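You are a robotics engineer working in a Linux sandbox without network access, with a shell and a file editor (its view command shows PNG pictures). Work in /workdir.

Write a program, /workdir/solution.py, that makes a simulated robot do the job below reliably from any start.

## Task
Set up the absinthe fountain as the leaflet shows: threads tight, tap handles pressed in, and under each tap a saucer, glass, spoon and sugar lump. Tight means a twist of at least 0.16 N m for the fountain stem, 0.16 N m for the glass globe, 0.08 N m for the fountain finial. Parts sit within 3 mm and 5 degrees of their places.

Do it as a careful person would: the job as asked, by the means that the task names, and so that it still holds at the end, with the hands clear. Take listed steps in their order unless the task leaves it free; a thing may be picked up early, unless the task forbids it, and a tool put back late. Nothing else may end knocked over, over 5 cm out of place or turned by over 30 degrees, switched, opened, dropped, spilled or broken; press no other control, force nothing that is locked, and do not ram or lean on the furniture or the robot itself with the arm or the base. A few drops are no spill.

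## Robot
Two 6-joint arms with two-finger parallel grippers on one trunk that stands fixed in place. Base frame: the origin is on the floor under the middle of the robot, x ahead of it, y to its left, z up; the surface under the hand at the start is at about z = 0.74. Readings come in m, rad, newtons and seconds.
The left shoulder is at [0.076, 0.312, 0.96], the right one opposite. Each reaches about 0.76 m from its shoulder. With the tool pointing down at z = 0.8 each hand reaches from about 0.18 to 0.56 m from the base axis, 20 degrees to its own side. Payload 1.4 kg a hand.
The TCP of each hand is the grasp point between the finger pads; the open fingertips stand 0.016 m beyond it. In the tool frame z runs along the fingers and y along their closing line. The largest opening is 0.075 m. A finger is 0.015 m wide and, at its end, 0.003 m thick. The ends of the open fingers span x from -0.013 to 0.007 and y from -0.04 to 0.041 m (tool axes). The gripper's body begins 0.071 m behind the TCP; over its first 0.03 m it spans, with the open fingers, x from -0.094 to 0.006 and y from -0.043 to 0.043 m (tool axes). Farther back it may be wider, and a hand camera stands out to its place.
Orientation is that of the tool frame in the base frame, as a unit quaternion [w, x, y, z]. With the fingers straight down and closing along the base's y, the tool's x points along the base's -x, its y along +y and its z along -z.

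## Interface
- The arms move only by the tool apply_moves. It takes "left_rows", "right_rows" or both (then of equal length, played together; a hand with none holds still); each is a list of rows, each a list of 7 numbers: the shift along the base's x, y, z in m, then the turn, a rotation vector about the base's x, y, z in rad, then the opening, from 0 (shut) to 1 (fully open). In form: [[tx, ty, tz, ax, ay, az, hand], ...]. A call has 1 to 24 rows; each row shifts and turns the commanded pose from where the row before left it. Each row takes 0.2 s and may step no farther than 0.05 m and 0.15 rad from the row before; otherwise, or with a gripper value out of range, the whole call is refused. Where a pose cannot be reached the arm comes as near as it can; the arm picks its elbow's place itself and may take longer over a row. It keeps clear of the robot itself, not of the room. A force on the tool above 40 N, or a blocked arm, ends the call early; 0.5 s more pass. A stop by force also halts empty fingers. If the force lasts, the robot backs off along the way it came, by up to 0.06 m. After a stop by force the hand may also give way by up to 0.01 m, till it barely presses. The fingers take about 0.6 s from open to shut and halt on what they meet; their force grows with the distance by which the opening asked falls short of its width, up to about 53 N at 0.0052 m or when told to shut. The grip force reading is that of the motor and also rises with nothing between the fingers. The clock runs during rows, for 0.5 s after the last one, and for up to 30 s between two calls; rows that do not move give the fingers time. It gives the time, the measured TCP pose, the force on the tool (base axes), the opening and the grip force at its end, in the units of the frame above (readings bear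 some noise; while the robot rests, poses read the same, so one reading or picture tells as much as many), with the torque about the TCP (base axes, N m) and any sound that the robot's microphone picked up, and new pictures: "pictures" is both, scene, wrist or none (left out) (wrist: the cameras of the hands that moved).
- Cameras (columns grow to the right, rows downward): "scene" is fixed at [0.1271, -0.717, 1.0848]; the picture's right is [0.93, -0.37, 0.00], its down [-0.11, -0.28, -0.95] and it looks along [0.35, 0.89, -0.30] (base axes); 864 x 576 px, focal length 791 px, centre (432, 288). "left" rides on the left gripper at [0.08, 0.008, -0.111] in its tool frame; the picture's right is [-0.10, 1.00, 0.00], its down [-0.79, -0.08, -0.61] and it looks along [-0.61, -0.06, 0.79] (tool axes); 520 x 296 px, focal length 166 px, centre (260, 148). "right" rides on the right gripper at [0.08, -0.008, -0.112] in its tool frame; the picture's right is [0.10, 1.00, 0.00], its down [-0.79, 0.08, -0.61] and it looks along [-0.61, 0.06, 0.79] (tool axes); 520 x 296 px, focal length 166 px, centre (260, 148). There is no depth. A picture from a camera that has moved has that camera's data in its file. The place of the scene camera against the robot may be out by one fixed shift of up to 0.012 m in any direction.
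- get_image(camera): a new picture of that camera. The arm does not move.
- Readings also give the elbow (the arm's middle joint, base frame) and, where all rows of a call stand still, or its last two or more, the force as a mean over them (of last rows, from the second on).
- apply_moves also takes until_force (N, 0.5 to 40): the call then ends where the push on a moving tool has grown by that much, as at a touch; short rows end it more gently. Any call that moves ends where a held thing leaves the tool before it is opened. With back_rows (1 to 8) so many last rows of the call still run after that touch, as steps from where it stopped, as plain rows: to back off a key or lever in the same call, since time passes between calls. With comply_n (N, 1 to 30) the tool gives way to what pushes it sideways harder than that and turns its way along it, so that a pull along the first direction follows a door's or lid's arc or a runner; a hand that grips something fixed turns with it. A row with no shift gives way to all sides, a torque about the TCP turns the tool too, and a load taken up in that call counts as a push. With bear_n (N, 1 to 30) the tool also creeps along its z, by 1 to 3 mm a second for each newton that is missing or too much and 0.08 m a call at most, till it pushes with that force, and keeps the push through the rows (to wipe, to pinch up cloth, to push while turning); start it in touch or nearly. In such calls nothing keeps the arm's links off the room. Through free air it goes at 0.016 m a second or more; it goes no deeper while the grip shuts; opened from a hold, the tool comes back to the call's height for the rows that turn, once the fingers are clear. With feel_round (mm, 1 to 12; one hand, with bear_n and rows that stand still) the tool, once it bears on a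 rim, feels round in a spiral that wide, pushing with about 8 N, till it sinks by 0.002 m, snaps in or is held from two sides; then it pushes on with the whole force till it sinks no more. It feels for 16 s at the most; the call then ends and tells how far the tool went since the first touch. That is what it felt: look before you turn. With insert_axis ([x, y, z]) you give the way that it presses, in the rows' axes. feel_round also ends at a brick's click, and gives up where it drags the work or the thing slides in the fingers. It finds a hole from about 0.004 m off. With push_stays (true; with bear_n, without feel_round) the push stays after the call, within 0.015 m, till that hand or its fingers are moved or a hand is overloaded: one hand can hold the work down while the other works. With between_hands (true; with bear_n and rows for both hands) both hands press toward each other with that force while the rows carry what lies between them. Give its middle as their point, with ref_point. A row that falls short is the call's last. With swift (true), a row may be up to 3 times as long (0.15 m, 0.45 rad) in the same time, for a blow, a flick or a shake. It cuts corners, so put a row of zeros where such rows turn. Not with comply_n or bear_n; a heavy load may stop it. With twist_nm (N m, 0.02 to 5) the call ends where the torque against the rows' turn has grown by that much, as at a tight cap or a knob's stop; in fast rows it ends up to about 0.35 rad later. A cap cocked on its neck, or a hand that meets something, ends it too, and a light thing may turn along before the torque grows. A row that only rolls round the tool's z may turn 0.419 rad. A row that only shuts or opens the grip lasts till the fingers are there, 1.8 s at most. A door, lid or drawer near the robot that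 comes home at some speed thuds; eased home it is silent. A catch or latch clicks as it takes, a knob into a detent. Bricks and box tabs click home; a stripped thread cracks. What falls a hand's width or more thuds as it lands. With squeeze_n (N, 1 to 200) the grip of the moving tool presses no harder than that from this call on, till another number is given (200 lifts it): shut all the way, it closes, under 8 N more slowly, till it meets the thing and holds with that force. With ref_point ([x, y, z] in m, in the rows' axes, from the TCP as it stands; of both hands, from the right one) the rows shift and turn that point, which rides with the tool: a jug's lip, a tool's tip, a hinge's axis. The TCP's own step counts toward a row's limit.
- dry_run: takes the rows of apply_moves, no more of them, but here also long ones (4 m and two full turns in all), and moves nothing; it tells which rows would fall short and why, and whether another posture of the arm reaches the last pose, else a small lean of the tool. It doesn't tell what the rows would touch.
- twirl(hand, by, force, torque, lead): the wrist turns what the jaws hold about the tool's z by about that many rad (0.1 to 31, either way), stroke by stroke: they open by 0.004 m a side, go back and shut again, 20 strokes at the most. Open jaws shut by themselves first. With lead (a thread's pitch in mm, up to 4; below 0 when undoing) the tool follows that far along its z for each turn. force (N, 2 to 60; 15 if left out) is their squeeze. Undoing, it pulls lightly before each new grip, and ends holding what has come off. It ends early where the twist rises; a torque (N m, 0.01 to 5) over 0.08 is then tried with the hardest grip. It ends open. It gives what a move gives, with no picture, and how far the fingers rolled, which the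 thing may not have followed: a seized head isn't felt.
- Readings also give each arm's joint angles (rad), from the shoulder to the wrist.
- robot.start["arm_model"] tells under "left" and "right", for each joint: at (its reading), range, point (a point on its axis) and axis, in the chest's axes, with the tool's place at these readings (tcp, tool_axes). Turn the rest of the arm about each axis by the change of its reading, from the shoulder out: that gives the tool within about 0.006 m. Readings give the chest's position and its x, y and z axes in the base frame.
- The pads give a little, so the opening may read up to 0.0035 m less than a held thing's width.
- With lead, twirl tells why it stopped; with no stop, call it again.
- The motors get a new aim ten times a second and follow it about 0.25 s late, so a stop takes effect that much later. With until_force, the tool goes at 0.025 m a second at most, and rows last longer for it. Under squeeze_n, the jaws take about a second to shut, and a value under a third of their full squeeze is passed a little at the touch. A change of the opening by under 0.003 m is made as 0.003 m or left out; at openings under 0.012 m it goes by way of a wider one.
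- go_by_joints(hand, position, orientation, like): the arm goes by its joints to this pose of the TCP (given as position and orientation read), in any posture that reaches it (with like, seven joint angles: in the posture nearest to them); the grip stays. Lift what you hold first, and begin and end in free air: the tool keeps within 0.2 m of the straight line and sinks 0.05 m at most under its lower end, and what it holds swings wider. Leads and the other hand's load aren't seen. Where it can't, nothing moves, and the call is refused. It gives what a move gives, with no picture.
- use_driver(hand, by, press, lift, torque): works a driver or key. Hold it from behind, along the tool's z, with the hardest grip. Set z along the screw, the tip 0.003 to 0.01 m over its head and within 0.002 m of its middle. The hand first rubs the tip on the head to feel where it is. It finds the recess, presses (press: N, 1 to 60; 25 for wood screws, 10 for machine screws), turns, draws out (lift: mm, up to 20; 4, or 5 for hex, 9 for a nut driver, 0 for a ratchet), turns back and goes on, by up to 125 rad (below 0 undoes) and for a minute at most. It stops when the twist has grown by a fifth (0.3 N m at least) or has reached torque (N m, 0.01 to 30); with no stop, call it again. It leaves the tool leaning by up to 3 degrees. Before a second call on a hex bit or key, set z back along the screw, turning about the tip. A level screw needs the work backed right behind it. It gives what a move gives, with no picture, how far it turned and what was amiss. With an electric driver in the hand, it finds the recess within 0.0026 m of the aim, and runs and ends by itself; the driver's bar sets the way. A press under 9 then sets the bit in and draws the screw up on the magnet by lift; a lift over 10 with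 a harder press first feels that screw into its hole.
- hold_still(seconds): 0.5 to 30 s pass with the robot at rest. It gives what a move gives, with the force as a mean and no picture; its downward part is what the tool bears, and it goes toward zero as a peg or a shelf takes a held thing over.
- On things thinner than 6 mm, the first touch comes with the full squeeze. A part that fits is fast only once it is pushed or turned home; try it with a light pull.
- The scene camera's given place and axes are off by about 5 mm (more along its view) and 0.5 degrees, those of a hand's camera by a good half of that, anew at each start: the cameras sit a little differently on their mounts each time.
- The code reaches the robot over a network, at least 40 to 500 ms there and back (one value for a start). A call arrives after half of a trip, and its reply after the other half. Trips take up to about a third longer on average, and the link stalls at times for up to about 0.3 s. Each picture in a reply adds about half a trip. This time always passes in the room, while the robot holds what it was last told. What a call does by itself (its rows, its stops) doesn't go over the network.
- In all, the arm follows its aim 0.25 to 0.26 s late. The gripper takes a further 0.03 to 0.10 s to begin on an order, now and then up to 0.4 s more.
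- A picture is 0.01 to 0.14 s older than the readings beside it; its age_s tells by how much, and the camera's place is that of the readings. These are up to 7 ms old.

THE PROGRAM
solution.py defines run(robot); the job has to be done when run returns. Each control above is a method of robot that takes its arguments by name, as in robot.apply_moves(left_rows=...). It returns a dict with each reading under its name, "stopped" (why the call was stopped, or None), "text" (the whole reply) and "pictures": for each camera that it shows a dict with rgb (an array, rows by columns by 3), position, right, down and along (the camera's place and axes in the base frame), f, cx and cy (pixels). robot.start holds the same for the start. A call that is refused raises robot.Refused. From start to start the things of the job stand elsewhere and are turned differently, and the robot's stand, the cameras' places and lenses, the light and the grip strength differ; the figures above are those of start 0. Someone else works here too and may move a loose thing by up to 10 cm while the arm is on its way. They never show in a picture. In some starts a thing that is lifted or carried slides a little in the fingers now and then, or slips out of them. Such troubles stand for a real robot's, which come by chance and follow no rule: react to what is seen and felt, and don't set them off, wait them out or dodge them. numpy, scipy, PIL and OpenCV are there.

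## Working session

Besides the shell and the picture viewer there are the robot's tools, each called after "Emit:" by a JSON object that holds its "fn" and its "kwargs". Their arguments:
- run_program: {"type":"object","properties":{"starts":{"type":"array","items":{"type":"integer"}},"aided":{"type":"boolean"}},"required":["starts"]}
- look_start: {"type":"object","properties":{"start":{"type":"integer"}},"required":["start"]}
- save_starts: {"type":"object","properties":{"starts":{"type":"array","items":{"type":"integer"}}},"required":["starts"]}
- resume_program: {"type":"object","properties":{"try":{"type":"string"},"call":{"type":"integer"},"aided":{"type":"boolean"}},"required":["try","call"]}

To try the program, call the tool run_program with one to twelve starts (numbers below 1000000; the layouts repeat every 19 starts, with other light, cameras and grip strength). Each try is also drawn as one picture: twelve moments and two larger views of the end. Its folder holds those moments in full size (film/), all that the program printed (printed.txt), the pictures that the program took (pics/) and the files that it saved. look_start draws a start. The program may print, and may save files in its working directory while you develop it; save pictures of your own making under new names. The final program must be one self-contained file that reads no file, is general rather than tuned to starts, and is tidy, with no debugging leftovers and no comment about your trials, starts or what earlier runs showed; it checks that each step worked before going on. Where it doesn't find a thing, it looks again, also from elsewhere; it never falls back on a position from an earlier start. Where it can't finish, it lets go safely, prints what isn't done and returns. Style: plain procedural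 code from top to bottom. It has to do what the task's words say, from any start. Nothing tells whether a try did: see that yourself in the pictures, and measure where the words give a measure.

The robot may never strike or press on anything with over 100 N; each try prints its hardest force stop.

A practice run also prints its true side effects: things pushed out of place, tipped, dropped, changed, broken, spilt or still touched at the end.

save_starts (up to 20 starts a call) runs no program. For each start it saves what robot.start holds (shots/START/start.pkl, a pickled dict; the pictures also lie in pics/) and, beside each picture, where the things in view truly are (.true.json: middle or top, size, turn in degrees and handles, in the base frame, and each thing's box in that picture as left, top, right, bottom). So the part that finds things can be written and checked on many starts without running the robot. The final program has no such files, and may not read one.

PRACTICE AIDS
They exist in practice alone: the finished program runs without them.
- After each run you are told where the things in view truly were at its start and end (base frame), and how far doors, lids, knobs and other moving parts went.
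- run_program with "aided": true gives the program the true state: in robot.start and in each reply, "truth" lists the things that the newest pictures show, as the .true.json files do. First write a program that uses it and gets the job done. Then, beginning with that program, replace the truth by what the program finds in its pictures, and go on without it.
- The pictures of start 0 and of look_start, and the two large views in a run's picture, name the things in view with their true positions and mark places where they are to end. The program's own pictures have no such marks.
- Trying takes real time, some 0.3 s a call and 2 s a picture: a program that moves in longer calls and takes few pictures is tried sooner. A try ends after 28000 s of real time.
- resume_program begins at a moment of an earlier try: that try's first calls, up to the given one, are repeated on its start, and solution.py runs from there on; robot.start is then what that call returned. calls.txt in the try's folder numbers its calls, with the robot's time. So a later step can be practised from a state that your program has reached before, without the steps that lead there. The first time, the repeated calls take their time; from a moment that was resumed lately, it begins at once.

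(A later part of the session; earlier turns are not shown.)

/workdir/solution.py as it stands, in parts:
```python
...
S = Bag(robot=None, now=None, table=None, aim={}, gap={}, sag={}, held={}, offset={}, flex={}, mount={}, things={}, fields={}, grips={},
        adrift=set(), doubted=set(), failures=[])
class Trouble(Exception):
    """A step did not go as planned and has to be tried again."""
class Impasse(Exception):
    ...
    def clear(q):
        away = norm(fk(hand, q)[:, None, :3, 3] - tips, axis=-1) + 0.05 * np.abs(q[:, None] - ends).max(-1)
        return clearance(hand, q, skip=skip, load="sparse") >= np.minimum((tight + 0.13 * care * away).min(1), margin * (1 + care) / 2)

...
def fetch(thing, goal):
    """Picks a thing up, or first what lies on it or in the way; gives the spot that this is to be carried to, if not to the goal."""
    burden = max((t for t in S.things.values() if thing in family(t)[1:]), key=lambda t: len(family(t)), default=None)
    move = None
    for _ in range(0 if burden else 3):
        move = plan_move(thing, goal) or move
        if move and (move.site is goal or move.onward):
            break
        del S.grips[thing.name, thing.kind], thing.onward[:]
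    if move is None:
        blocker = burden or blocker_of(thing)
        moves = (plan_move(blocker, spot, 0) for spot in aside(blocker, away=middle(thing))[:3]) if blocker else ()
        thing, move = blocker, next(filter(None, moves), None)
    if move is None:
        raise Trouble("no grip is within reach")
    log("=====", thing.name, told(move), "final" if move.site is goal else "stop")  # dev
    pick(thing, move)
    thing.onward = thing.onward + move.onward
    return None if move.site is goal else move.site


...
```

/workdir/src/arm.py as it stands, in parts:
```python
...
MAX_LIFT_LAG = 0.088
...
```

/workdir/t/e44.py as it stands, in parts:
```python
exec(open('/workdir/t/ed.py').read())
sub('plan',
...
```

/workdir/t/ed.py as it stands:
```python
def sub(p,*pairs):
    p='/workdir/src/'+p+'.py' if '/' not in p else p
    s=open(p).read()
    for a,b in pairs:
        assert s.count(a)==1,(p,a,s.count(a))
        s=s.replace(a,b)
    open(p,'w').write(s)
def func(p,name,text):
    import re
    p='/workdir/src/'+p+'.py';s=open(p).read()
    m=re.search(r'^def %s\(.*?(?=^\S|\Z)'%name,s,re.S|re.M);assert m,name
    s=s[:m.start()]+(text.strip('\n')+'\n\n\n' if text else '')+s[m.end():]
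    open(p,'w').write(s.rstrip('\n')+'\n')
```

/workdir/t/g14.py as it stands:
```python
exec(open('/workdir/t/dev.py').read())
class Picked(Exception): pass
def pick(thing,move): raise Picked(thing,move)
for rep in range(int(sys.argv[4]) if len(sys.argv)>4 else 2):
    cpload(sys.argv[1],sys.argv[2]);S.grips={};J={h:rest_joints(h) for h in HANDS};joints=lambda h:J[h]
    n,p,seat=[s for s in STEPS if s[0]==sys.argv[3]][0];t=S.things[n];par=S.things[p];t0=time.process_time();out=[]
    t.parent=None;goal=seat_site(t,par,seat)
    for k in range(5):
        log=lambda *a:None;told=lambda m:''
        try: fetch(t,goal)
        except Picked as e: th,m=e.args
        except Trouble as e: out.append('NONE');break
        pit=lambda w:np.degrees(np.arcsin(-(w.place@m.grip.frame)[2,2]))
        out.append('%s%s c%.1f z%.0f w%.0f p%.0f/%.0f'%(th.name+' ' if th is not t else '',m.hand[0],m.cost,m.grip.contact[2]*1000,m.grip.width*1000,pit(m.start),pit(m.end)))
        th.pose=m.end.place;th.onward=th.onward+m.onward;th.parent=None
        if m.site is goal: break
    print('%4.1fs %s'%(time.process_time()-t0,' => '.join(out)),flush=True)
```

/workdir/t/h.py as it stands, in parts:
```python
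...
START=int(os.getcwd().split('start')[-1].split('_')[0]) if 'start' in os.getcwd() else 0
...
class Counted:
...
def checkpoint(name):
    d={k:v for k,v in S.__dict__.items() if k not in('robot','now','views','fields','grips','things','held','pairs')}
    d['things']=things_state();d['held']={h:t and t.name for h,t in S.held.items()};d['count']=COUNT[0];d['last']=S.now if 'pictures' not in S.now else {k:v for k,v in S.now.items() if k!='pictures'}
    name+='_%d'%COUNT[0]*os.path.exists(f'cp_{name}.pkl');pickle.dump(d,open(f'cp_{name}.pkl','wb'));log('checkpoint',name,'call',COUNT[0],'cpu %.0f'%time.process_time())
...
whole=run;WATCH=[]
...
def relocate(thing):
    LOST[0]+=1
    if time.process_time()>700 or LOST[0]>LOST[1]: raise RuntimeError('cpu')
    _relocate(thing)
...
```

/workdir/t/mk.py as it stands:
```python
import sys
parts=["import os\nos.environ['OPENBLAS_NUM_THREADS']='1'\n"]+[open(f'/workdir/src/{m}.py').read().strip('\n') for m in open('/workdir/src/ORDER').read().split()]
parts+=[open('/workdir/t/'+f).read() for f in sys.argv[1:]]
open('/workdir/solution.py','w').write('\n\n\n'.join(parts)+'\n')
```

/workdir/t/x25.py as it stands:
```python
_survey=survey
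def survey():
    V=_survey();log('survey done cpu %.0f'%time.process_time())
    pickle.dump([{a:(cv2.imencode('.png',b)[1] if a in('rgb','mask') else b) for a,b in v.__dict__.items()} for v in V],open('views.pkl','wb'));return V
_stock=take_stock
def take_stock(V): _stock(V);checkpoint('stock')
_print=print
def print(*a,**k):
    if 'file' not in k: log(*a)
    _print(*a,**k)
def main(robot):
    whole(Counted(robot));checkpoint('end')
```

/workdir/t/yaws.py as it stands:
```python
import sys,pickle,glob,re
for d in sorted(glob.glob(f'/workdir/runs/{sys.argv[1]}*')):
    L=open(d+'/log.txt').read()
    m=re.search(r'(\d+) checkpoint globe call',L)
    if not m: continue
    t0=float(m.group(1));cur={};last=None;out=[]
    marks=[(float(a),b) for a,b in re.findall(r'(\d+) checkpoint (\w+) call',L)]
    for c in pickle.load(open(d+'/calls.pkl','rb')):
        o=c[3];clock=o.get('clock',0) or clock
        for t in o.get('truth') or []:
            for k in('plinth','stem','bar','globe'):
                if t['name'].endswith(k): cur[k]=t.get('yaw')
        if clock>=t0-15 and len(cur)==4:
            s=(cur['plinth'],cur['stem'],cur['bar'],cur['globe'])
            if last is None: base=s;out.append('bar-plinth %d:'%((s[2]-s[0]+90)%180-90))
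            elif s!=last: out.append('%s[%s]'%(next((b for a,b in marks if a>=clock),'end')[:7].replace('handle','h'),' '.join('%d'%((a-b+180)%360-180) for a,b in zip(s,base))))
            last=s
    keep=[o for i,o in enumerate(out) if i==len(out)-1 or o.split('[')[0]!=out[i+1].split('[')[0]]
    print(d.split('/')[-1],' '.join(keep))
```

```bash
cd /workdir; cat > /tmp/e.py <<'E'
exec(open('/workdir/t/ed.py').read())
sub('job',('''    if move is None:
        raise Trouble("no grip is within reach")''','''    if move is None:
        S.grips.clear()
        raise Trouble("no grip is within reach")'''))
sub('t/x25.py',("    whole(Counted(robot));checkpoint('end')","""    if START==38:
        import cProfile;p=cProfile.Profile(time.process_time);p.runcall(whole,Counted(robot));p.dump_stats('prof.out')
    else: whole(Counted(robot))
    checkpoint('end')"""))
E
python3 /tmp/e.py; sed -i 's/cProfile.Profile(time.process_time)/cProfile.Profile()/' t/x25.py; sed -i 's/time.process_time()>700/time.process_time()>1000/' t/h.py; python3 t/mk.py h.py x25.py; python3 -c "import ast;ast.parse(open('solution.py').read())"
```

```text
(no output)
```

Emit:
{"fn": "run_program", "kwargs": {"starts": [28,38,39,40,42,51,52,53,54,55,68,69], "aided": true}}

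```text
start 28: the program ran to its end; ended at 3861 s after 2173 calls; force stops 0; side effects: none; picture: runs/043_start28/film.png
truly, at the start (base frame, m): marble plinth middle [0.428, 0.284, 0.756], turned 89.0 degrees; tap bar middle [0.32, 0.23, 0.777], turned -90.0 degrees; rubber washer middle [0.32, 0.455, 0.757], turned -90.0 degrees; ice guard middle [0.575, -0.257, 0.796], turned -54.0 degrees; fountain lid middle [0.47, -0.016, 0.758], turned -130.0 degrees; bistro saucer middle [0.326, 0.73, 0.75], turned 49.0 degrees; absinthe glass middle [0.612, 0.529, 0.802], turned -97.0 degrees; absinthe spoon middle [0.443, 0.6, 0.753], turned -180.0 degrees; sugar lump middle [0.33, -0.223, 0.752], turned -105.0 degrees; bistro saucer middle [0.485, 0.72, 0.75], turned -90.0 degrees; absinthe glass middle [0.619, 0.685, 0.802], turned -90.0 degrees; absinthe spoon middle [0.443, 0.52, 0.753], turned -180.0 degrees; sugar lump middle [0.33, -0.257, 0.752], turned -75.0 degrees; fountain stem middle [0.616, 0.773, 0.755], turned 31.0 degrees; glass globe middle [0.652, -0.073, 0.797], turned -25.0 degrees; fountain finial middle [0.529, -0.117, 0.751], turned -162.0 degrees
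truly, at the end (base frame, m): marble plinth middle [0.428, 0.284, 0.756], turned 89.0 degrees; tap bar middle [0.428, 0.284, 0.975], turned -91.0 degrees; fountain lid middle [0.428, 0.285, 1.142], turned -151.0 degrees; bistro saucer middle [0.425, 0.167, 0.765], turned -7.0 degrees; absinthe glass middle [0.426, 0.166, 0.822], turned -88.0 degrees; absinthe spoon middle [0.393, 0.166, 0.886], turned 179.0 degrees; sugar lump middle [0.43, 0.402, 0.895], turned 0.0 degrees; bistro saucer middle [0.43, 0.402, 0.765], turned -164.0 degrees; absinthe glass middle [0.43, 0.402, 0.822], turned -113.0 degrees; absinthe spoon middle [0.398, 0.403, 0.886], turned 180.0 degrees; sugar lump middle [0.422, 0.167, 0.895], turned 88.0 degrees; fountain stem middle [0.428, 0.284, 0.88], turned -9.0 degrees; glass globe middle [0.428, 0.284, 1.061], turned 13.0 degrees; fountain finial middle [0.428, 0.285, 1.168], turned 172.0 degrees; tap handle middle [0.426, 0.198, 0.996], turned 89.0 degrees; service coupe middle [0.35, -0.55, 0.799], turned -90.0 degrees
The fountain is set up.

start 38: the program ran to its end; ended at 1641 s after 974 calls; force stops 0; side effects: none; picture: runs/043_start38/film.png
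truly, at the start (base frame, m): marble plinth middle [0.481, 0.239, 0.756], turned -88.0 degrees; tap bar middle [0.37, 0.23, 0.777], turned -90.0 degrees; rubber washer middle [0.358, 0.446, 0.757], turned -112.0 degrees; ice guard middle [0.486, -0.133, 0.796], turned -138.0 degrees; fountain lid middle [0.501, -0.024, 0.758], turned -90.0 degrees; bistro saucer middle [0.39, 0.774, 0.75], turned 50.0 degrees; absinthe glass middle [0.652, 0.642, 0.802], turned 125.0 degrees; absinthe spoon middle [0.481, 0.603, 0.753], turned -168.0 degrees; sugar lump middle [0.381, -0.181, 0.752], turned -136.0 degrees; bistro saucer middle [0.534, 0.718, 0.75], turned -86.0 degrees; absinthe glass middle [0.668, 0.755, 0.802], turned 88.0 degrees; absinthe spoon middle [0.498, 0.525, 0.753], turned -168.0 degrees; sugar lump middle [0.363, -0.21, 0.752], turned -106.0 degrees; fountain stem middle [0.629, 0.508, 0.759], turned 24.0 degrees; glass globe middle [0.631, -0.15, 0.797], turned 84.0 degrees; fountain finial middle [0.313, 0.112, 0.751], turned 42.0 degrees
truly, at the end (base frame, m): marble plinth middle [0.481, 0.239, 0.756], turned -88.0 degrees; tap bar middle [0.481, 0.239, 0.975], turned -88.0 degrees; ice guard middle [0.477, 0.24, 1.069], turned -101.0 degrees; fountain lid middle [0.501, -0.024, 0.758], turned -90.0 degrees; bistro saucer middle [0.39, 0.774, 0.75], turned 50.0 degrees; absinthe glass middle [0.652, 0.642, 0.802], turned 125.0 degrees; absinthe spoon middle [0.481, 0.603, 0.753], turned -168.0 degrees; sugar lump middle [0.381, -0.181, 0.752], turned -136.0 degrees; bistro saucer middle [0.534, 0.718, 0.75], turned -86.0 degrees; absinthe glass middle [0.668, 0.755, 0.802], turned 88.0 degrees; absinthe spoon middle [0.498, 0.525, 0.753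], turned -168.0 degrees; sugar lump middle [0.363, -0.21, 0.752], turned -106.0 degrees; fountain stem middle [0.481, 0.239, 0.88], turned -175.0 degrees; glass globe middle [0.481, 0.239, 1.061], turned 97.0 degrees; fountain finial middle [0.313, 0.112, 0.751], turned 42.0 degrees; tap handle middle [0.484, 0.153, 0.996], turned 92.0 degrees
Stopped: no grip is within reach.
Not done: guard, finial, lid, saucer 1, saucer 2, glass 1, glass 2, spoon 1, spoon 2, sugar 1, sugar 2.

start 39: the program ran to its end; ended at 1904 s after 1091 calls; force stops 0; side effects: none; picture: runs/043_start39/film.png
truly, at the start (base frame, m): marble plinth middle [0.492, 0.233, 0.756], turned -90.0 degrees; tap bar middle [0.341, 0.214, 0.777], turned -90.0 degrees; rubber washer middle [0.346, 0.426, 0.757], turned -81.0 degrees; ice guard middle [0.595, -0.063, 0.796], turned 95.0 degrees; fountain lid middle [0.482, -0.031, 0.758], turned -32.0 degrees; bistro saucer middle [0.348, 0.733, 0.75], turned 97.0 degrees; absinthe glass middle [0.642, 0.68, 0.802], turned 104.0 degrees; absinthe spoon middle [0.471, 0.603, 0.753], turned 177.0 degrees; sugar lump middle [0.459, -0.26, 0.752], turned -135.0 degrees; bistro saucer middle [0.499, 0.732, 0.75], turned 138.0 degrees; absinthe glass middle [0.655, 0.778, 0.802], turned -13.0 degrees; absinthe spoon middle [0.468, 0.523, 0.753], turned 177.0 degrees; sugar lump middle [0.442, -0.29, 0.752], turned -105.0 degrees; fountain stem middle [0.649, 0.481, 0.76], turned -57.0 degrees; glass globe middle [0.7, -0.074, 0.81], turned -86.0 degrees; fountain finial middle [0.419, -0.176, 0.751], turned -164.0 degrees
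truly, at the end (base frame, m): marble plinth middle [0.492, 0.234, 0.756], turned -90.0 degrees; tap bar middle [0.493, 0.234, 0.975], turned -90.0 degrees; ice guard middle [0.488, 0.234, 1.069], turned 109.0 degrees; fountain lid middle [0.482, -0.031, 0.758], turned -32.0 degrees; bistro saucer middle [0.348, 0.733, 0.75], turned 97.0 degrees; absinthe glass middle [0.642, 0.68, 0.802], turned 104.0 degrees; absinthe spoon middle [0.471, 0.603, 0.753], turned 177.0 degrees; sugar lump middle [0.459, -0.26, 0.752], turned -135.0 degrees; bistro saucer middle [0.499, 0.732, 0.75], turned 138.0 degrees; absinthe glass middle [0.655, 0.778, 0.802], turned -13.0 degrees; absinthe spoon middle [0.468, 0.523, 0.753], turned 177.0 degrees; sugar lump middle [0.442, -0.29, 0.752], turned -105.0 degrees; fountain stem middle [0.492, 0.234, 0.88], turned 160.0 degrees; glass globe middle [0.492, 0.234, 1.061], turned -61.0 degrees; fountain finial middle [0.419, -0.176, 0.751], turned -164.0 degrees; tap handle middle [0.492, 0.148, 0.996], turned 91.0 degrees
Stopped: no grip is within reach.
Not done: guard, finial, lid, saucer 1, saucer 2, glass 1, glass 2, spoon 1, spoon 2, sugar 1, sugar 2.

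start 40: the program ran to its end; ended at 3193 s after 1785 calls; force stops 0; side effects: none; picture: runs/043_start40/film.png
truly, at the start (base frame, m): marble plinth middle [0.384, 0.313, 0.756], turned 89.0 degrees; tap bar middle [0.265, 0.303, 0.777], turned -96.0 degrees; rubber washer middle [0.27, 0.568, 0.757], turned -106.0 degrees; ice guard middle [0.469, -0.048, 0.796], turned -29.0 degrees; fountain lid middle [0.529, -0.15, 0.758], turned -60.0 degrees; bistro saucer middle [0.29, 0.831, 0.75], turned -85.0 degrees; absinthe glass middle [0.614, 0.667, 0.802], turned 5.0 degrees; absinthe spoon middle [0.405, 0.665, 0.753], turned -178.0 degrees; sugar lump middle [0.307, -0.164, 0.752], turned -109.0 degrees; bistro saucer middle [0.481, 0.818, 0.75], turned -101.0 degrees; absinthe glass middle [0.602, 0.807, 0.802], turned -65.0 degrees; absinthe spoon middle [0.408, 0.585, 0.753], turned -178.0 degrees; sugar lump middle [0.305, -0.198, 0.752], turned -79.0 degrees; fountain stem middle [0.571, 0.59, 0.76], turned -96.0 degrees; glass globe middle [0.636, 0.047, 0.797], turned -7.0 degrees; fountain finial middle [0.415, -0.141, 0.751], turned -52.0 degrees
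truly, at the end (base frame, m): marble plinth middle [0.383, 0.313, 0.756], turned 89.0 degrees; tap bar middle [0.383, 0.313, 0.975], turned -92.0 degrees; fountain lid middle [0.383, 0.313, 1.142], turned -94.0 degrees; bistro saucer middle [0.38, 0.196, 0.765], turned -171.0 degrees; absinthe glass middle [0.381, 0.195, 0.822], turned 15.0 degrees; absinthe spoon middle [0.352, 0.433, 0.886], turned -180.0 degrees; sugar lump middle [0.307, -0.164, 0.752], turned -109.0 degrees; bistro saucer middle [0.385, 0.432, 0.765], turned -176.0 degrees; absinthe glass middle [0.383, 0.433, 0.822], turned -101.0 degrees; absinthe spoon middle [0.35, 0.195, 0.886], turned 180.0 degrees; sugar lump middle [0.305, -0.198, 0.752], turned -79.0 degrees; fountain stem middle [0.383, 0.313, 0.88], turned 86.0 degrees; glass globe middle [0.383, 0.313, 1.061], turned 26.0 degrees; fountain finial middle [0.383, 0.313, 1.168], turned 161.0 degrees; tap handle middle [0.38, 0.227, 0.996], turned 89.0 degrees; tap handle middle [0.385, 0.399, 0.996], turned 86.0 degrees
()>1000 or LOST[0]>LOST[1]: raise RuntimeError('cpu')
                                                    ^^^^^^^^^^^^^^^^^^^^^^^^^
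RuntimeError: cpu

start 42: the program ran to its end; ended at 2215 s after 1331 calls; force stops 0; side effects: none; picture: runs/043_start42/film.png
truly, at the start (base frame, m): marble plinth middle [0.45, 0.18, 0.756], turned -90.0 degrees; tap bar middle [0.341, 0.241, 0.777], turned -85.0 degrees; rubber washer middle [0.315, 0.44, 0.757], turned -53.0 degrees; ice guard middle [0.432, -0.213, 0.796], turned 78.0 degrees; fountain lid middle [0.464, -0.113, 0.758], turned -109.0 degrees; bistro saucer middle [0.341, 0.671, 0.75], turned -97.0 degrees; absinthe glass middle [0.608, 0.469, 0.802], turned -120.0 degrees; absinthe spoon middle [0.455, 0.553, 0.753], turned -178.0 degrees; sugar lump middle [0.307, -0.285, 0.752], turned -108.0 degrees; bistro saucer middle [0.498, 0.706, 0.75], turned -65.0 degrees; absinthe glass middle [0.628, 0.684, 0.802], turned 86.0 degrees; absinthe spoon middle [0.458, 0.473, 0.753], turned -178.0 degrees; sugar lump middle [0.305, -0.319, 0.752], turned -78.0 degrees; fountain stem middle [0.628, 0.45, 0.76], turned -100.0 degrees; glass globe middle [0.654, -0.164, 0.797], turned 143.0 degrees; fountain finial middle [0.435, -0.026, 0.751], turned -153.0 degrees
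truly, at the end (base frame, m): marble plinth middle [0.45, 0.18, 0.756], turned -90.0 degrees; tap bar middle [0.45, 0.179, 0.975], turned -113.0 degrees; ice guard middle [0.432, -0.213, 0.796], turned 78.0 degrees; fountain lid middle [0.464, -0.113, 0.758], turned -109.0 degrees; bistro saucer middle [0.341, 0.671, 0.75], turned -97.0 degrees; absinthe glass middle [0.477, 0.617, 0.802], turned -127.0 degrees; absinthe spoon middle [0.455, 0.553, 0.753], turned -178.0 degrees; sugar lump middle [0.307, -0.285, 0.752], turned -108.0 degrees; bistro saucer middle [0.498, 0.706, 0.75], turned -65.0 degrees; absinthe glass middle [0.628, 0.684, 0.802], turned 86.0 degrees; absinthe spoon middle [0.458, 0.473, 0.753], turned -178.0 degrees; sugar lump middle [0.305, -0.319, 0.752], turned -78.0 degrees; fountain stem middle [0.45, 0.18, 0.88], turned 10.0 degrees; glass globe middle [0.45, 0.18, 1.061], turned 174.0 degrees; fountain finial middle [0.435, -0.026, 0.751], turned -153.0 degrees; tap handle middle [0.444, -0.408, 0.748], turned 23.0 degrees
Stopped: the plinth is not where it was put.
Not done: handle 1, handle 2, guard, finial, lid, saucer 1, saucer 2, glass 1, glass 2, spoon 1, spoon 2, sugar 1, sugar 2.

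start 51: the program ran to its end; ended at 1796 s after 959 calls; force stops 0; side effects: none; picture: runs/043_start51/film.png
truly, at the start (base frame, m): marble plinth middle [0.388, 0.259, 0.756], turned -88.0 degrees; tap bar middle [0.262, 0.285, 0.777], turned -97.0 degrees; rubber washer middle [0.281, 0.514, 0.757], turned -80.0 degrees; ice guard middle [0.575, -0.282, 0.796], turned -77.0 degrees; fountain lid middle [0.349, 0.025, 0.758], turned 175.0 degrees; bistro saucer middle [0.298, 0.745, 0.75], turned -8.0 degrees; absinthe glass middle [0.566, 0.553, 0.802], turned -144.0 degrees; absinthe spoon middle [0.406, 0.583, 0.753], turned 178.0 degrees; sugar lump middle [0.275, -0.237, 0.752], turned -103.0 degrees; bistro saucer middle [0.445, 0.726, 0.75], turned -82.0 degrees; absinthe glass middle [0.575, 0.779, 0.802], turned 95.0 degrees; absinthe spoon middle [0.403, 0.504, 0.753], turned 178.0 degrees; sugar lump middle [0.276, -0.271, 0.752], turned -73.0 degrees; fountain stem middle [0.559, 0.695, 0.759], turned 27.0 degrees; glass globe middle [0.502, -0.112, 0.797], turned 62.0 degrees; fountain finial middle [0.413, -0.25, 0.751], turned 154.0 degrees
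truly, at the end (base frame, m): marble plinth middle [0.387, 0.258, 0.756], turned -89.0 degrees; tap bar middle [0.387, 0.257, 0.975], turned -103.0 degrees; ice guard middle [0.575, -0.282, 0.796], turned -77.0 degrees; fountain lid middle [0.349, 0.025, 0.758], turned 175.0 degrees; bistro saucer middle [0.298, 0.745, 0.75], turned -8.0 degrees; absinthe glass middle [0.566, 0.553, 0.802], turned -144.0 degrees; absinthe spoon middle [0.406, 0.583, 0.753], turned 178.0 degrees; sugar lump middle [0.275, -0.237, 0.752], turned -103.0 degrees; bistro saucer middle [0.445, 0.726, 0.75], turned -82.0 degrees; absinthe glass middle [0.575, 0.779, 0.802], turned 95.0 degrees; absinthe spoon middle [0.403, 0.504, 0.753], turned 178.0 degrees; sugar lump middle [0.276, -0.271, 0.752], turned -73.0 degrees; fountain stem middle [0.387, 0.258, 0.88], turned 166.0 degrees; glass globe middle [0.387, 0.258, 1.061], turned 146.0 degrees; fountain finial middle [0.413, -0.25, 0.751], turned 154.0 degrees; tap handle middle [0.244, -0.169, 0.748], turned 65.0 degrees
Stopped: there is no spot to put the handle 1 down.
Not done: handle 1, handle 2, guard, finial, lid, saucer 1, saucer 2, glass 1, glass 2, spoon 1, spoon 2, sugar 1, sugar 2.

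start 52: the program ran to its end; ended at 2910 s after 1754 calls; force stops 0; side effects: none; picture: runs/043_start52/film.png
truly, at the start (base frame, m): marble plinth middle [0.389, 0.193, 0.756], turned -88.0 degrees; tap bar middle [0.268, 0.233, 0.777], turned -82.0 degrees; rubber washer middle [0.26, 0.42, 0.757], turned -92.0 degrees; ice guard middle [0.458, -0.213, 0.796], turned 141.0 degrees; fountain lid middle [0.39, -0.053, 0.758], turned -151.0 degrees; bistro saucer middle [0.324, 0.696, 0.75], turned -27.0 degrees; absinthe glass middle [0.57, 0.556, 0.802], turned -121.0 degrees; absinthe spoon middle [0.383, 0.534, 0.753], turned -176.0 degrees; sugar lump middle [0.367, -0.321, 0.752], turned -81.0 degrees; bistro saucer middle [0.483, 0.679, 0.75], turned -168.0 degrees; absinthe glass middle [0.612, 0.705, 0.802], turned -55.0 degrees; absinthe spoon middle [0.388, 0.454, 0.753], turned -176.0 degrees; sugar lump middle [0.381, -0.352, 0.752], turned -51.0 degrees; fountain stem middle [0.592, 0.435, 0.76], turned -130.0 degrees; glass globe middle [0.615, -0.187, 0.797], turned 145.0 degrees; fountain finial middle [0.379, -0.258, 0.751], turned 3.0 degrees
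truly, at the end (base frame, m): marble plinth middle [0.39, 0.193, 0.756], turned -88.0 degrees; tap bar middle [0.39, 0.192, 0.975], turned -86.0 degrees; fountain lid middle [0.414, -0.085, 0.758], turned 162.0 degrees; bistro saucer middle [0.324, 0.696, 0.75], turned -27.0 degrees; absinthe glass middle [0.57, 0.556, 0.802], turned -121.0 degrees; absinthe spoon middle [0.383, 0.534, 0.753], turned -176.0 degrees; sugar lump middle [0.367, -0.321, 0.752], turned -81.0 degrees; bistro saucer middle [0.483, 0.679, 0.75], turned -168.0 degrees; absinthe glass middle [0.612, 0.705, 0.802], turned -55.0 degrees; absinthe spoon middle [0.388, 0.454, 0.753], turned -176.0 degrees; sugar lump middle [0.381, -0.352, 0.752], turned -51.0 degrees; fountain stem middle [0.39, 0.193, 0.88], turned -142.0 degrees; glass globe middle [0.39, 0.193, 1.061], turned 25.0 degrees; fountain finial middle [0.414, -0.085, 0.785], turned -120.0 degrees; key holder middle [0.27, -0.11, 0.749], turned -90.0 degrees; service coupe middle [0.3, -0.6, 0.799], turned -90.0 degrees
()>1000 or LOST[0]>LOST[1]: raise RuntimeError('cpu')
                                                    ^^^^^^^^^^^^^^^^^^^^^^^^^
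RuntimeError: cpu

start 53: the program ran to its end; ended at 3655 s after 2116 calls; force stops 0; side effects: none; picture: runs/043_start53/film.png
truly, at the start (base frame, m): marble plinth middle [0.437, 0.319, 0.756], turned -94.0 degrees; tap bar middle [0.299, 0.215, 0.777], turned -92.0 degrees; rubber washer middle [0.303, 0.428, 0.757], turned -66.0 degrees; ice guard middle [0.636, -0.226, 0.796], turned -113.0 degrees; fountain lid middle [0.489, -0.096, 0.758], turned 95.0 degrees; bistro saucer middle [0.363, 0.786, 0.75], turned -97.0 degrees; absinthe glass middle [0.639, 0.63, 0.802], turned -154.0 degrees; absinthe spoon middle [0.422, 0.649, 0.753], turned -167.0 degrees; sugar lump middle [0.329, -0.117, 0.752], turned -116.0 degrees; bistro saucer middle [0.485, 0.77, 0.75], turned -90.0 degrees; absinthe glass middle [0.592, 0.776, 0.802], turned -81.0 degrees; absinthe spoon middle [0.441, 0.571, 0.753], turned -167.0 degrees; sugar lump middle [0.322, -0.15, 0.752], turned -86.0 degrees; fountain stem middle [0.667, 0.533, 0.86], turned -90.0 degrees; glass globe middle [0.666, -0.097, 0.797], turned -141.0 degrees; fountain finial middle [0.437, 0.026, 0.751], turned 75.0 degrees
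truly, at the end (base frame, m): marble plinth middle [0.434, 0.318, 0.756], turned -95.0 degrees; tap bar middle [0.434, 0.318, 0.975], turned -90.0 degrees; rubber washer middle [0.434, 0.318, 0.99], turned -111.0 degrees; fountain lid middle [0.433, 0.318, 1.142], turned 108.0 degrees; bistro saucer middle [0.424, 0.199, 0.765], turned -155.0 degrees; absinthe glass middle [0.444, 0.436, 0.822], turned -171.0 degrees; absinthe spoon middle [0.41, 0.439, 0.886], turned 176.0 degrees; sugar lump middle [0.442, 0.437, 0.895], turned -95.0 degrees; bistro saucer middle [0.443, 0.438, 0.765], turned -145.0 degrees; absinthe glass middle [0.425, 0.2, 0.822], turned -100.0 degrees; absinthe spoon middle [0.392, 0.204, 0.886], turned 176.0 degrees; sugar lump middle [0.423, 0.201, 0.895], turned -5.0 degrees; fountain stem middle [0.434, 0.318, 0.88], turned -55.0 degrees; glass globe middle [0.434, 0.318, 1.061], turned -155.0 degrees; fountain finial middle [0.433, 0.318, 1.168], turned 133.0 degrees; tap handle middle [0.435, 0.232, 0.996], turned 90.0 degrees
The fountain is set up.

start 54: the program ran to its end; ended at 3644 s after 1958 calls; force stops 0; side effects: none; picture: runs/043_start54/film.png
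truly, at the start (base frame, m): marble plinth middle [0.493, 0.252, 0.756], turned -92.0 degrees; tap bar middle [0.344, 0.215, 0.777], turned -87.0 degrees; rubber washer middle [0.361, 0.429, 0.757], turned -119.0 degrees; ice guard middle [0.576, -0.24, 0.796], turned 158.0 degrees; fountain lid middle [0.49, -0.088, 0.758], turned 104.0 degrees; bistro saucer middle [0.381, 0.714, 0.75], turned 165.0 degrees; absinthe glass middle [0.666, 0.583, 0.802], turned 88.0 degrees; absinthe spoon middle [0.508, 0.591, 0.753], turned -168.0 degrees; sugar lump middle [0.368, -0.178, 0.752], turned -105.0 degrees; bistro saucer middle [0.534, 0.732, 0.75], turned -82.0 degrees; absinthe glass middle [0.671, 0.7, 0.802], turned 38.0 degrees; absinthe spoon middle [0.526, 0.513, 0.753], turned -168.0 degrees; sugar lump middle [0.368, -0.212, 0.752], turned -75.0 degrees; fountain stem middle [0.663, 0.488, 0.86], turned -76.0 degrees; glass globe middle [0.649, -0.074, 0.797], turned -22.0 degrees; fountain finial middle [0.75, -0.222, 0.751], turned 62.0 degrees
truly, at the end (base frame, m): marble plinth middle [0.493, 0.252, 0.756], turned -92.0 degrees; tap bar middle [0.494, 0.252, 0.975], turned -90.0 degrees; rubber washer middle [0.494, 0.252, 0.99], turned -155.0 degrees; fountain lid middle [0.492, 0.253, 1.142], turned 70.0 degrees; bistro saucer middle [0.489, 0.135, 0.765], turned 96.0 degrees; absinthe glass middle [0.496, 0.37, 0.822], turned 48.0 degrees; absinthe spoon middle [0.465, 0.371, 0.886], turned 178.0 degrees; sugar lump middle [0.496, 0.37, 0.895], turned -93.0 degrees; bistro saucer middle [0.496, 0.37, 0.765], turned -116.0 degrees; absinthe glass middle [0.489, 0.136, 0.822], turned 31.0 degrees; absinthe spoon middle [0.457, 0.138, 0.886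], turned 178.0 degrees; sugar lump middle [0.489, 0.136, 0.895], turned -3.0 degrees; fountain stem middle [0.493, 0.252, 0.88], turned -118.0 degrees; glass globe middle [0.493, 0.252, 1.061], turned 12.0 degrees; fountain finial middle [0.492, 0.253, 1.168], turned -140.0 degrees; tap handle middle [0.494, 0.166, 0.996], turned 89.0 degrees
The fountain is set up.

start 55: the program ran to its end; ended at 3236 s after 2067 calls; force stops 0; side effects: none; picture: runs/043_start55/film.png
truly, at the start (base frame, m): marble plinth middle [0.445, 0.243, 0.756], turned -94.0 degrees; tap bar middle [0.312, 0.284, 0.777], turned -90.0 degrees; rubber washer middle [0.324, 0.477, 0.757], turned -92.0 degrees; ice guard middle [0.535, -0.251, 0.796], turned 71.0 degrees; fountain lid middle [0.457, -0.018, 0.758], turned -170.0 degrees; bistro saucer middle [0.301, 0.714, 0.75], turned -42.0 degrees; absinthe glass middle [0.603, 0.619, 0.802], turned -107.0 degrees; absinthe spoon middle [0.455, 0.587, 0.753], turned -177.0 degrees; sugar lump middle [0.337, -0.202, 0.752], turned -98.0 degrees; bistro saucer middle [0.471, 0.722, 0.75], turned 149.0 degrees; absinthe glass middle [0.626, 0.729, 0.802], turned 159.0 degrees; absinthe spoon middle [0.459, 0.507, 0.753], turned -177.0 degrees; sugar lump middle [0.341, -0.236, 0.752], turned -68.0 degrees; fountain stem middle [0.683, 0.51, 0.86], turned -147.0 degrees; glass globe middle [0.647, -0.13, 0.797], turned 179.0 degrees; fountain finial middle [0.491, -0.116, 0.751], turned 14.0 degrees
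truly, at the end (base frame, m): marble plinth middle [0.445, 0.243, 0.756], turned -94.0 degrees; tap bar middle [0.445, 0.242, 0.975], turned -94.0 degrees; rubber washer middle [0.445, 0.242, 0.99], turned -133.0 degrees; fountain lid middle [0.445, 0.242, 1.142], turned -167.0 degrees; bistro saucer middle [0.436, 0.124, 0.765], turned -122.0 degrees; absinthe glass middle [0.436, 0.126, 0.822], turned -161.0 degrees; absinthe spoon middle [0.422, 0.363, 0.886], turned 176.0 degrees; sugar lump middle [0.453, 0.359, 0.895], turned -94.0 degrees; bistro saucer middle [0.453, 0.361, 0.765], turned 75.0 degrees; absinthe glass middle [0.453, 0.361, 0.822], turned 120.0 degrees; absinthe spoon middle [0.405, 0.127, 0.886], turned 176.0 degrees; sugar lump middle [0.436, 0.126, 0.895], turned -3.0 degrees; fountain stem middle [0.445, 0.243, 0.88], turned -161.0 degrees; glass globe middle [0.445, 0.243, 1.061], turned -90.0 degrees; fountain finial middle [0.445, 0.242, 1.168], turned 137.0 degrees; tap handle middle [0.451, 0.328, 0.996], turned 86.0 degrees
The fountain is set up.

start 68: the program ran to its end; ended at 3393 s after 1834 calls; force stops 0; side effects: none; picture: runs/043_start68/film.png
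truly, at the start (base frame, m): marble plinth middle [0.49, 0.243, 0.756], turned -93.0 degrees; tap bar middle [0.362, 0.273, 0.777], turned -89.0 degrees; rubber washer middle [0.367, 0.46, 0.757], turned -84.0 degrees; ice guard middle [0.535, -0.237, 0.796], turned -62.0 degrees; fountain lid middle [0.514, -0.111, 0.758], turned -9.0 degrees; bistro saucer middle [0.392, 0.762, 0.75], turned -178.0 degrees; absinthe glass middle [0.699, 0.625, 0.802], turned 16.0 degrees; absinthe spoon middle [0.481, 0.589, 0.753], turned -173.0 degrees; sugar lump middle [0.399, -0.267, 0.752], turned -111.0 degrees; bistro saucer middle [0.547, 0.727, 0.75], turned -100.0 degrees; absinthe glass middle [0.683, 0.747, 0.802], turned 125.0 degrees; absinthe spoon middle [0.49, 0.51, 0.753], turned -173.0 degrees; sugar lump middle [0.395, -0.301, 0.752], turned -81.0 degrees; fountain stem middle [0.666, 0.485, 0.76], turned -67.0 degrees; glass globe middle [0.668, -0.154, 0.797], turned 123.0 degrees; fountain finial middle [0.361, 0.067, 0.751], turned 95.0 degrees
truly, at the end (base frame, m): marble plinth middle [0.49, 0.242, 0.756], turned -93.0 degrees; tap bar middle [0.49, 0.242, 0.975], turned -84.0 degrees; rubber washer middle [0.49, 0.242, 0.99], turned -107.0 degrees; ice guard middle [0.542, -0.257, 0.796], turned -72.0 degrees; fountain lid middle [0.514, -0.111, 0.758], turned -9.0 degrees; bistro saucer middle [0.392, 0.762, 0.75], turned -178.0 degrees; absinthe glass middle [0.699, 0.625, 0.802], turned 16.0 degrees; absinthe spoon middle [0.481, 0.589, 0.753], turned -173.0 degrees; sugar lump middle [0.399, -0.267, 0.752], turned -111.0 degrees; bistro saucer middle [0.547, 0.727, 0.75], turned -100.0 degrees; absinthe glass middle [0.683, 0.747, 0.802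], turned 125.0 degrees; absinthe spoon middle [0.49, 0.51, 0.753], turned -173.0 degrees; sugar lump middle [0.395, -0.301, 0.752], turned -81.0 degrees; fountain stem middle [0.49, 0.242, 0.88], turned 179.0 degrees; glass globe middle [0.49, 0.242, 1.061], turned 120.0 degrees; fountain finial middle [0.348, -0.231, 0.751], turned -63.0 degrees
()>1000 or LOST[0]>LOST[1]: raise RuntimeError('cpu')
                                                    ^^^^^^^^^^^^^^^^^^^^^^^^^
RuntimeError: cpu

start 69: the program ran to its end; ended at 3137 s after 1935 calls; force stops 0; side effects: none; picture: runs/043_start69/film.png
truly, at the start (base frame, m): marble plinth middle [0.443, 0.315, 0.756], turned -95.0 degrees; tap bar middle [0.307, 0.236, 0.777], turned -85.0 degrees; rubber washer middle [0.316, 0.542, 0.757], turned -76.0 degrees; ice guard middle [0.477, 0.018, 0.796], turned -60.0 degrees; fountain lid middle [0.529, -0.241, 0.758], turned 3.0 degrees; bistro saucer middle [0.328, 0.778, 0.75], turned -99.0 degrees; absinthe glass middle [0.623, 0.646, 0.802], turned -74.0 degrees; absinthe spoon middle [0.445, 0.644, 0.753], turned -160.0 degrees; sugar lump middle [0.318, -0.15, 0.752], turned -110.0 degrees; bistro saucer middle [0.458, 0.781, 0.75], turned -93.0 degrees; absinthe glass middle [0.601, 0.778, 0.802], turned -36.0 degrees; absinthe spoon middle [0.473, 0.569, 0.753], turned -160.0 degrees; sugar lump middle [0.314, -0.184, 0.752], turned -80.0 degrees; fountain stem middle [0.581, 0.545, 0.76], turned -171.0 degrees; glass globe middle [0.599, -0.123, 0.797], turned 170.0 degrees; fountain finial middle [0.414, 0.02, 0.751], turned 82.0 degrees
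truly, at the end (base frame, m): marble plinth middle [0.442, 0.315, 0.756], turned -96.0 degrees; tap bar middle [0.442, 0.314, 0.975], turned -96.0 degrees; fountain lid middle [0.442, 0.314, 1.142], turned 26.0 degrees; bistro saucer middle [0.43, 0.196, 0.765], turned -125.0 degrees; absinthe glass middle [0.452, 0.433, 0.822], turned -98.0 degrees; absinthe spoon middle [0.421, 0.436, 0.886], turned 175.0 degrees; sugar lump middle [0.453, 0.432, 0.895], turned -4.0 degrees; bistro saucer middle [0.454, 0.432, 0.765], turned -142.0 degrees; absinthe glass middle [0.43, 0.197, 0.822], turned -41.0 degrees; absinthe spoon middle [0.398, 0.2, 0.886], turned 175.0 degrees; sugar lump middle [0.43, 0.198, 0.895], turned -6.0 degrees; fountain stem middle [0.442, 0.315, 0.88], turned 152.0 degrees; glass globe middle [0.442, 0.315, 1.061], turned -167.0 degrees; fountain finial middle [0.442, 0.314, 1.168], turned 114.0 degrees; tap handle middle [0.45, 0.4, 0.996], turned 85.0 degrees; tap handle middle [0.434, 0.229, 0.996], turned 86.0 degrees
The fountain is set up.
```

```bash
cd /workdir; python3 t/sum.py 043
```

```text
043_start28 ste> ste T bar was glo T han1> han1 han2> han2 <left> {1364 handle 2 slipped out of fingers} f.58 han2> han2 gua {1656 guard sits off its place} gua {1778 guard sits off its place} gua {1810 guard could not be reached} fin> {1866 finial is not where it was} f.69 fin> fin T lid sau1 sau2 {2707 glass 2 has been moved} f.58 sau2 {2766 saucer 2 was not between fingers} f.66 sau2 gla1 gla2 spo1 spo2 <left> {3269 spoon 2 slipped out of fingers} f.51 spo2 sug1 sug2> sug2 |3861 The fountain is set up. |3861 end cpu 211
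043_start38 ste> ste T bar was glo <835 blocked> T <left> han1 han2> han2 gua {1524 guard sits off its place} {1524 no grip is within reach}** gua {1575 guard could not be reached} {1606 guard sits off its place} {1606 no grip is within reach}**** |1606 Stopped: no grip is within reach. |1641 end cpu 165
043_start39 ste> ste T bar was glo {898 globe did not go in} T <left> han1 han2> han2 gua {1619 guard sits off its place} gua {1649 guard could not be reached} {1684 guard sits off its place} gua {1790 guard sits off its place} {1790 no grip is within reach} gua {1830 guard could not be reached} {1869 guard sits off its place} {1869 no grip is within reach}*** |1869 Stopped: no grip is within reach. |1904 end cpu 141
043_start40 ste> aside {222 stem moved in fingers} aside {247 stem is not where it was} f.71 ste T bar was glo T han1> han1 han2> han2 gua fin T lid sau1 sau2 gla1 gla2 spo1 spo2 sug1 {3174 sugar 1 could not be reached} <3183 blocked> {3187 left arm was held up: stopped in r} {3188 left arm was held up: fell short}*****     if time.process_time()>1000 or LOST[0]>LOST[1]: raise Ru RuntimeError: cpu RuntimeError: cpu |3193 end cpu 153
043_start42 gla2> ste> {215 stem is not where it was} f.69 ste> ste T bar was glo> aside {877 globe is not where it was} f.20 f.38 glo {945 globe is not where it was} f.35 glo T han1 {1449 handle 1 sits off its place} han1 {1559 handle 1 did not go in} {1635 plinth is not where it was put} f.60 {1728 handle 1 sits off its place} han1 {1772 handle 1 moved in fingers} {1822 handle 1 did not snap in}* aside han1 {1910 handle 1 was not between fingers} f.47 han1 {1976 plinth is not where it was} f.78 aside <left> {2033 handle 1 slipped out of fingers} f.53 han1> han1 {2205 plinth is not where it was put} |2205 Stopped: the plinth is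 not where it was put. |2215 end cpu 205
043_start51 ste> {227 stem is not where it was} f.79 ste T bar was glo T <left> han1 {1370 plinth is not where it was put} f.67 {1475 handle 1 sits off its place} han1 {1550 handle 1 did not snap in}** aside han1 {1675 handle 1 was not between fingers} f.23 han1> {1729 handle 1 lies otherwise than was t} han1> {1751 there is no spot to put handle 1 d}*** |1751 Stopped: there is no spot to put the handle 1 down. aside |1796 end cpu 135
043_start52 ste> {209 stem moved in fingers} ste <left> {250 stem slipped out of fingers} f.76 ste <left> {304 stem slipped out of fingers} f.77 ste {428 stem did not go in} T bar was {921 washer could not be reached} f.05 was glo> <left> {1052 globe slipped out of fingers} f.48 glo> glo {1154 globe was not between fingers} f.47 glo> aside glo {1358 globe did not go in} T han1 han2> han2 gua fin {2175 left arm was held up: fell short} T lid {2693 lid could not be reached} f.69 lid {2757 lid could not be reached} f.71 lid {2820 lid could not be reached} f.67 lid {2906 lid could not be reached}     if time.process_time()>1000 or LOST[0]>LOST[1]: raise Ru RuntimeError: cpu RuntimeError: cpu |2910 end cpu 167
043_start53 ste {214 stem moved in fingers} T bar was glo {748 globe is not where it was} f.44 glo T han1> han1 han2> han2 {1477 handle 2 sits off its place} han2 gua> gua fin T lid sau1 sau2 gla1 gla2 {2766 glass 2 sits off its place} gla2 {2872 glass 2 sits off its place} gla2 {2962 glass 2 sits off its place} gla2 spo1 spo2 sug1 sug2 |3655 The fountain is set up. |3655 end cpu 190
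043_start54 ste {262 stem did not catch its thread} {282 stem met something over its seat} {347 stem did not catch its thread} aside ste {370 stem is not where it was} f.94 ste T bar was glo T <left> han1 han2> han2 gua aside gua fin> {1773 a pose is out of right arm's reach} fin T lid sau1 sau2 gla1 gla2 {2875 glass 2 sits off its place} gla2 spo1 spo2 sug1 sug2 |3644 The fountain is set up. |3644 end cpu 302
043_start55 ste T bar was glo {816 globe did not go in}* T han1 han2> han2 gua fin T lid sau1 sau2 gla1 gla2 {2580 glass 2 sits off its place} gla2 spo1 spo2 sug1 sug2 |3236 The fountain is set up. |3236 end cpu 166
043_start68 ste> ste {306 stem met something over its seat} {329 stem moved in fingers} T bar was glo> aside {904 globe moved in fingers}** aside {967 globe moved in fingers} aside {990 globe is not where it was} f.24 glo {1028 globe lies otherwise than was thou} glo {1075 globe moved in fingers} T han1 {1551 plinth is not where it was put} f.67 {1658 handle 1 sits off its place} han1 {1738 handle 1 did not snap in}* {1823 a pose is out of right arm's reach} aside han1 {1899 plinth is not where it was} f.60 aside han1 {2066 handle 1 was not between fingers} f.61 han1 {2122 handle 1 was not between fingers} f.56 gua> fin> han1 <2278 thud> {2287 handle 1 slipped out of fingers} f.60 han1> han1 {2511 handle 1 sits off its place} han1 han2> han2 {2743 plinth is not where it was put} f.69 {2858 handle 2 sits off its place} han2 {2961 handle 2 sits off its place} han2 {2977 handle 2 lies otherwise than was t} han2 {3102 handle 2 did not go in} {3183 plinth is not where it was put} f.64 {3279 handle 2 sits off its place} han2 {3393 plinth is not where it was put}     if time.process_time()>1000 or LOST[0]>LOST[1]: raise Ru RuntimeError: cpu RuntimeError: cpu |3393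 end cpu 265
043_start69 ste> ste {240 stem moved in fingers} T bar was glo {771 globe lies otherwise than was thou} glo T han1 han2> han2 gua fin T lid sau1 sau2 gla1 gla2 spo1 spo2 {2624 spoon 2 sits off its place} spo2 sug1 {2763 sugar 1 moved in fingers} aside sug1 sug2 |3137 The fountain is set up. |3137 end cpu 176
```

```bash
cd /workdir; cat t/L.sh; t/L.sh 043_start51 1240 1480 190; python3 t/yaws.py 043 | cut -c1-400
```

```text
#!/bin/bash
# L.sh run t0 t1 [width]
awk -v a=$2 -v b=$3 '$1>=a && $1<=b' /workdir/runs/$1/log.txt | grep -v "checkpoint\|stroke" | sed 's/  */ /g; s/\[ /[/g' | cut -c1-${4:-150}
 1241 [86] place handle 1 d[-0.3 -0.4 0.1] r[-0.2 0.1 -0.5] sup [48 43 45] [66 106 132]
 1247 shut, expected 21.6 F[0.4 0.3 -0.4] M[0.02, -0.03, 0.01] gap 23.2 grip 30
 1250 [87] hold handle 1 d[-0.1 -0.5 -0.3] r[0.1 -0. -0.3] sup [46] [120]
 1265 [88] hold handle 1 d[0.4 -0.1 -0.5] r[0. 0.3 -0.1] sup [38 11] [121 11]
 1265 [89] align handle 1 d[-0. -0. 0.] r[0. 0.1 -0.1] sup [38 14] [121 11]
 1265 [91] align bar d[-0.6 -0.5 0.3] r[-0. -0. -0.7] sup [43 52] [178 147]
 1270 [93] align handle 1 d[0.2 -0.1 -0.4] r[0. 0.2 -0.2] sup [32 32] [118 10]
 1270 [95] align bar d[0.3 0.3 -0.1] r[0. -0. -0.1] sup [38 53] [172 147]
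 1282 dab [0. 0. 0.] [1. -0.6 -0. ] h 7.3 mouth 9.7 F[-0.7 -0.9 1.4] M[-0.02, 0.03, -0.01] gap 23.2 grip 31
 1292 dab [-0.2 0.8 0. ] [-0.5 1.3 0. ] h 9.0 mouth 9.7 F[-0.5 -2.3 -0.8] M[0.01, 0.0, -0.01] gap 23.2 grip 30
 1298 dab [-1. -0.3 0. ] [-1.5 -0.8 0. ] h 12.0 mouth 9.7 F[0.4 -0.4 0.5] M[-0.01, 0.0, 0.03] gap 23.2 grip 31
 1312 dab [1.2 1. -0. ] [1.4 1. -0. ] h 9.4 mouth 9.7 F[-0.7 -0.6 0.9] M[-0.02, 0.0, 0.02] gap 23.2 grip 30
 1322 dab [-0.2 -0.2 0. ] [0.3 -0.4 -0. ] h 8.1 mouth 9.7 F[-1.1 -2.7 0.6] M[-0.07, 0.01, 0.03] gap 23.2 grip 31
 1329 dab [0.1 -2.2 -0. ] [1.4 -2.2 -0. ] h 6.9 mouth 9.7 F[-2.1 -4.9 1.2] M[-0.03, -0.05, 0.01] gap 23.2 grip 30
 1331 at 0.0 push 0.0 [-0.6 -0.1 2.5] F[1.3 1.9 0.5] M[0.01, 0.01, 0.02] gap 23.2 grip 30
 1331 #743 apply_moves heard: snap
 1336 press 16.1 [-0.4 -0.8 0.3] F[-0.5 -2.1 -1.9] M[0.02, -0.06, -0.03] gap 23.2 grip 30
 1341 #748 apply_moves heard: pop
 1345 squared [0. 0. 0.7] [1. -0.5 -0.3] F[-0.8 -3.9 -0.2] M[-0.06, 0.0, -0.05] gap 23.2 grip 30
 1345 #751 apply_moves heard: snap
 1350 [97] inspect handle 1 d[-2. 1.4 -0.7] r[-1.4 -0.6 0.4] sup [16 22] [68 18]
 1350 [99] inspect bar d[0.3 -0.1 0.8] r[-0.1 0. -1.4] sup [11 19] [168 140]
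 1350 off [-0.4 1.8 -1.6] 2.3 deg
 1370 [101] inspect handle 1 d[-1.8 1.6 1. ] r[-1.6 -0.5 0.9] sup [14 21 7 16 16] [77 22 36 48 24]
 1370 [103] inspect bar d[0.7 0.1 0.4] r[-0.1 0. -1.4] sup [12 18 26 13 18] [174 147 156 97 143]
 1370 off [-0.6 2. 0.5] 2.8 deg
 1370 TRUE handle 1 par [-70.5 -342. ] nom [-70.5 -342. ] z -8 yaw 37 tilt 105
 1370 TROUBLE the plinth is not where it was put
 1421 [105] found 0.67 plinth d[-2.7 -1.7 -0.1] r[0. -0. 1.3] sup [50 54 54 57] [323 277 278 251]
 1457 [106] place bar d[-0.5 -2.3 0. ] r[-0.1 0. -0.4] sup [43 58 50] [150 143 142]
 1457 [107] inspect handle 1 d[0. 0. 0.] r[0. 0. 0.] sup [] []
 1457 [107] inspect bar d[0. 0. 0.] r[0. 0. 0.] sup [] []
 1457 off [-0. -0. 0.] 12.2 deg
 1475 [107] inspect handle 1 d[1.4 1.7 0. ] r[-1. 0. -0.1] sup [35 28 35] [114 112 95]
 1475 [109] inspect bar d[0.1 1. -0. ] r[-0. -0. 0.2] sup [46 64 50] [113 150 152]
 1475 off [1.1 1. 0. ] 12.0 deg
 1475 TRUE handle 1 par [-70.5 -342. ] nom [-70.5 -342. ] z -8 yaw 37 tilt 105
 1475 TROUBLE the handle 1 sits off its place
 1475 ===== handle 1 right c3.0 at [0. 0. 28.6] w5/27 p40/39 to [366.9 167.6 979.9] final
043_start28 bar-plinth -1: h1[0 0 1 0] h2[0 0 1 0]
043_start38 bar-plinth 0: h1[0 0 -3 0] h2[0 0 0 0]
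043_start39 bar-plinth -1: h2[0 0 1 0]
043_start40 bar-plinth 1: h1[0 0 -1 0] h2[0 1 -2 1]
043_start42 bar-plinth 0: end[0 0 -23 0]
043_start51 bar-plinth 0: end[0 0 -14 0]
043_start52 bar-plinth 1: h1[0 0 -1 0] h2[0 0 1 0]
043_start53 bar-plinth 0: h1[0 0 0 0] h2[0 0 7 0] glass2[0 0 5 0]
043_start54 bar-plinth -1: h1[0 0 1 0] h2[0 0 3 0]
043_start55 bar-plinth 0: h1[0 0 0 0]
043_start68 bar-plinth -1: h1[0 0 0 1] end[0 0 10 1]
043_start69 bar-plinth 0: h1[0 0 -1 0] h2[0 0 0 0]
```

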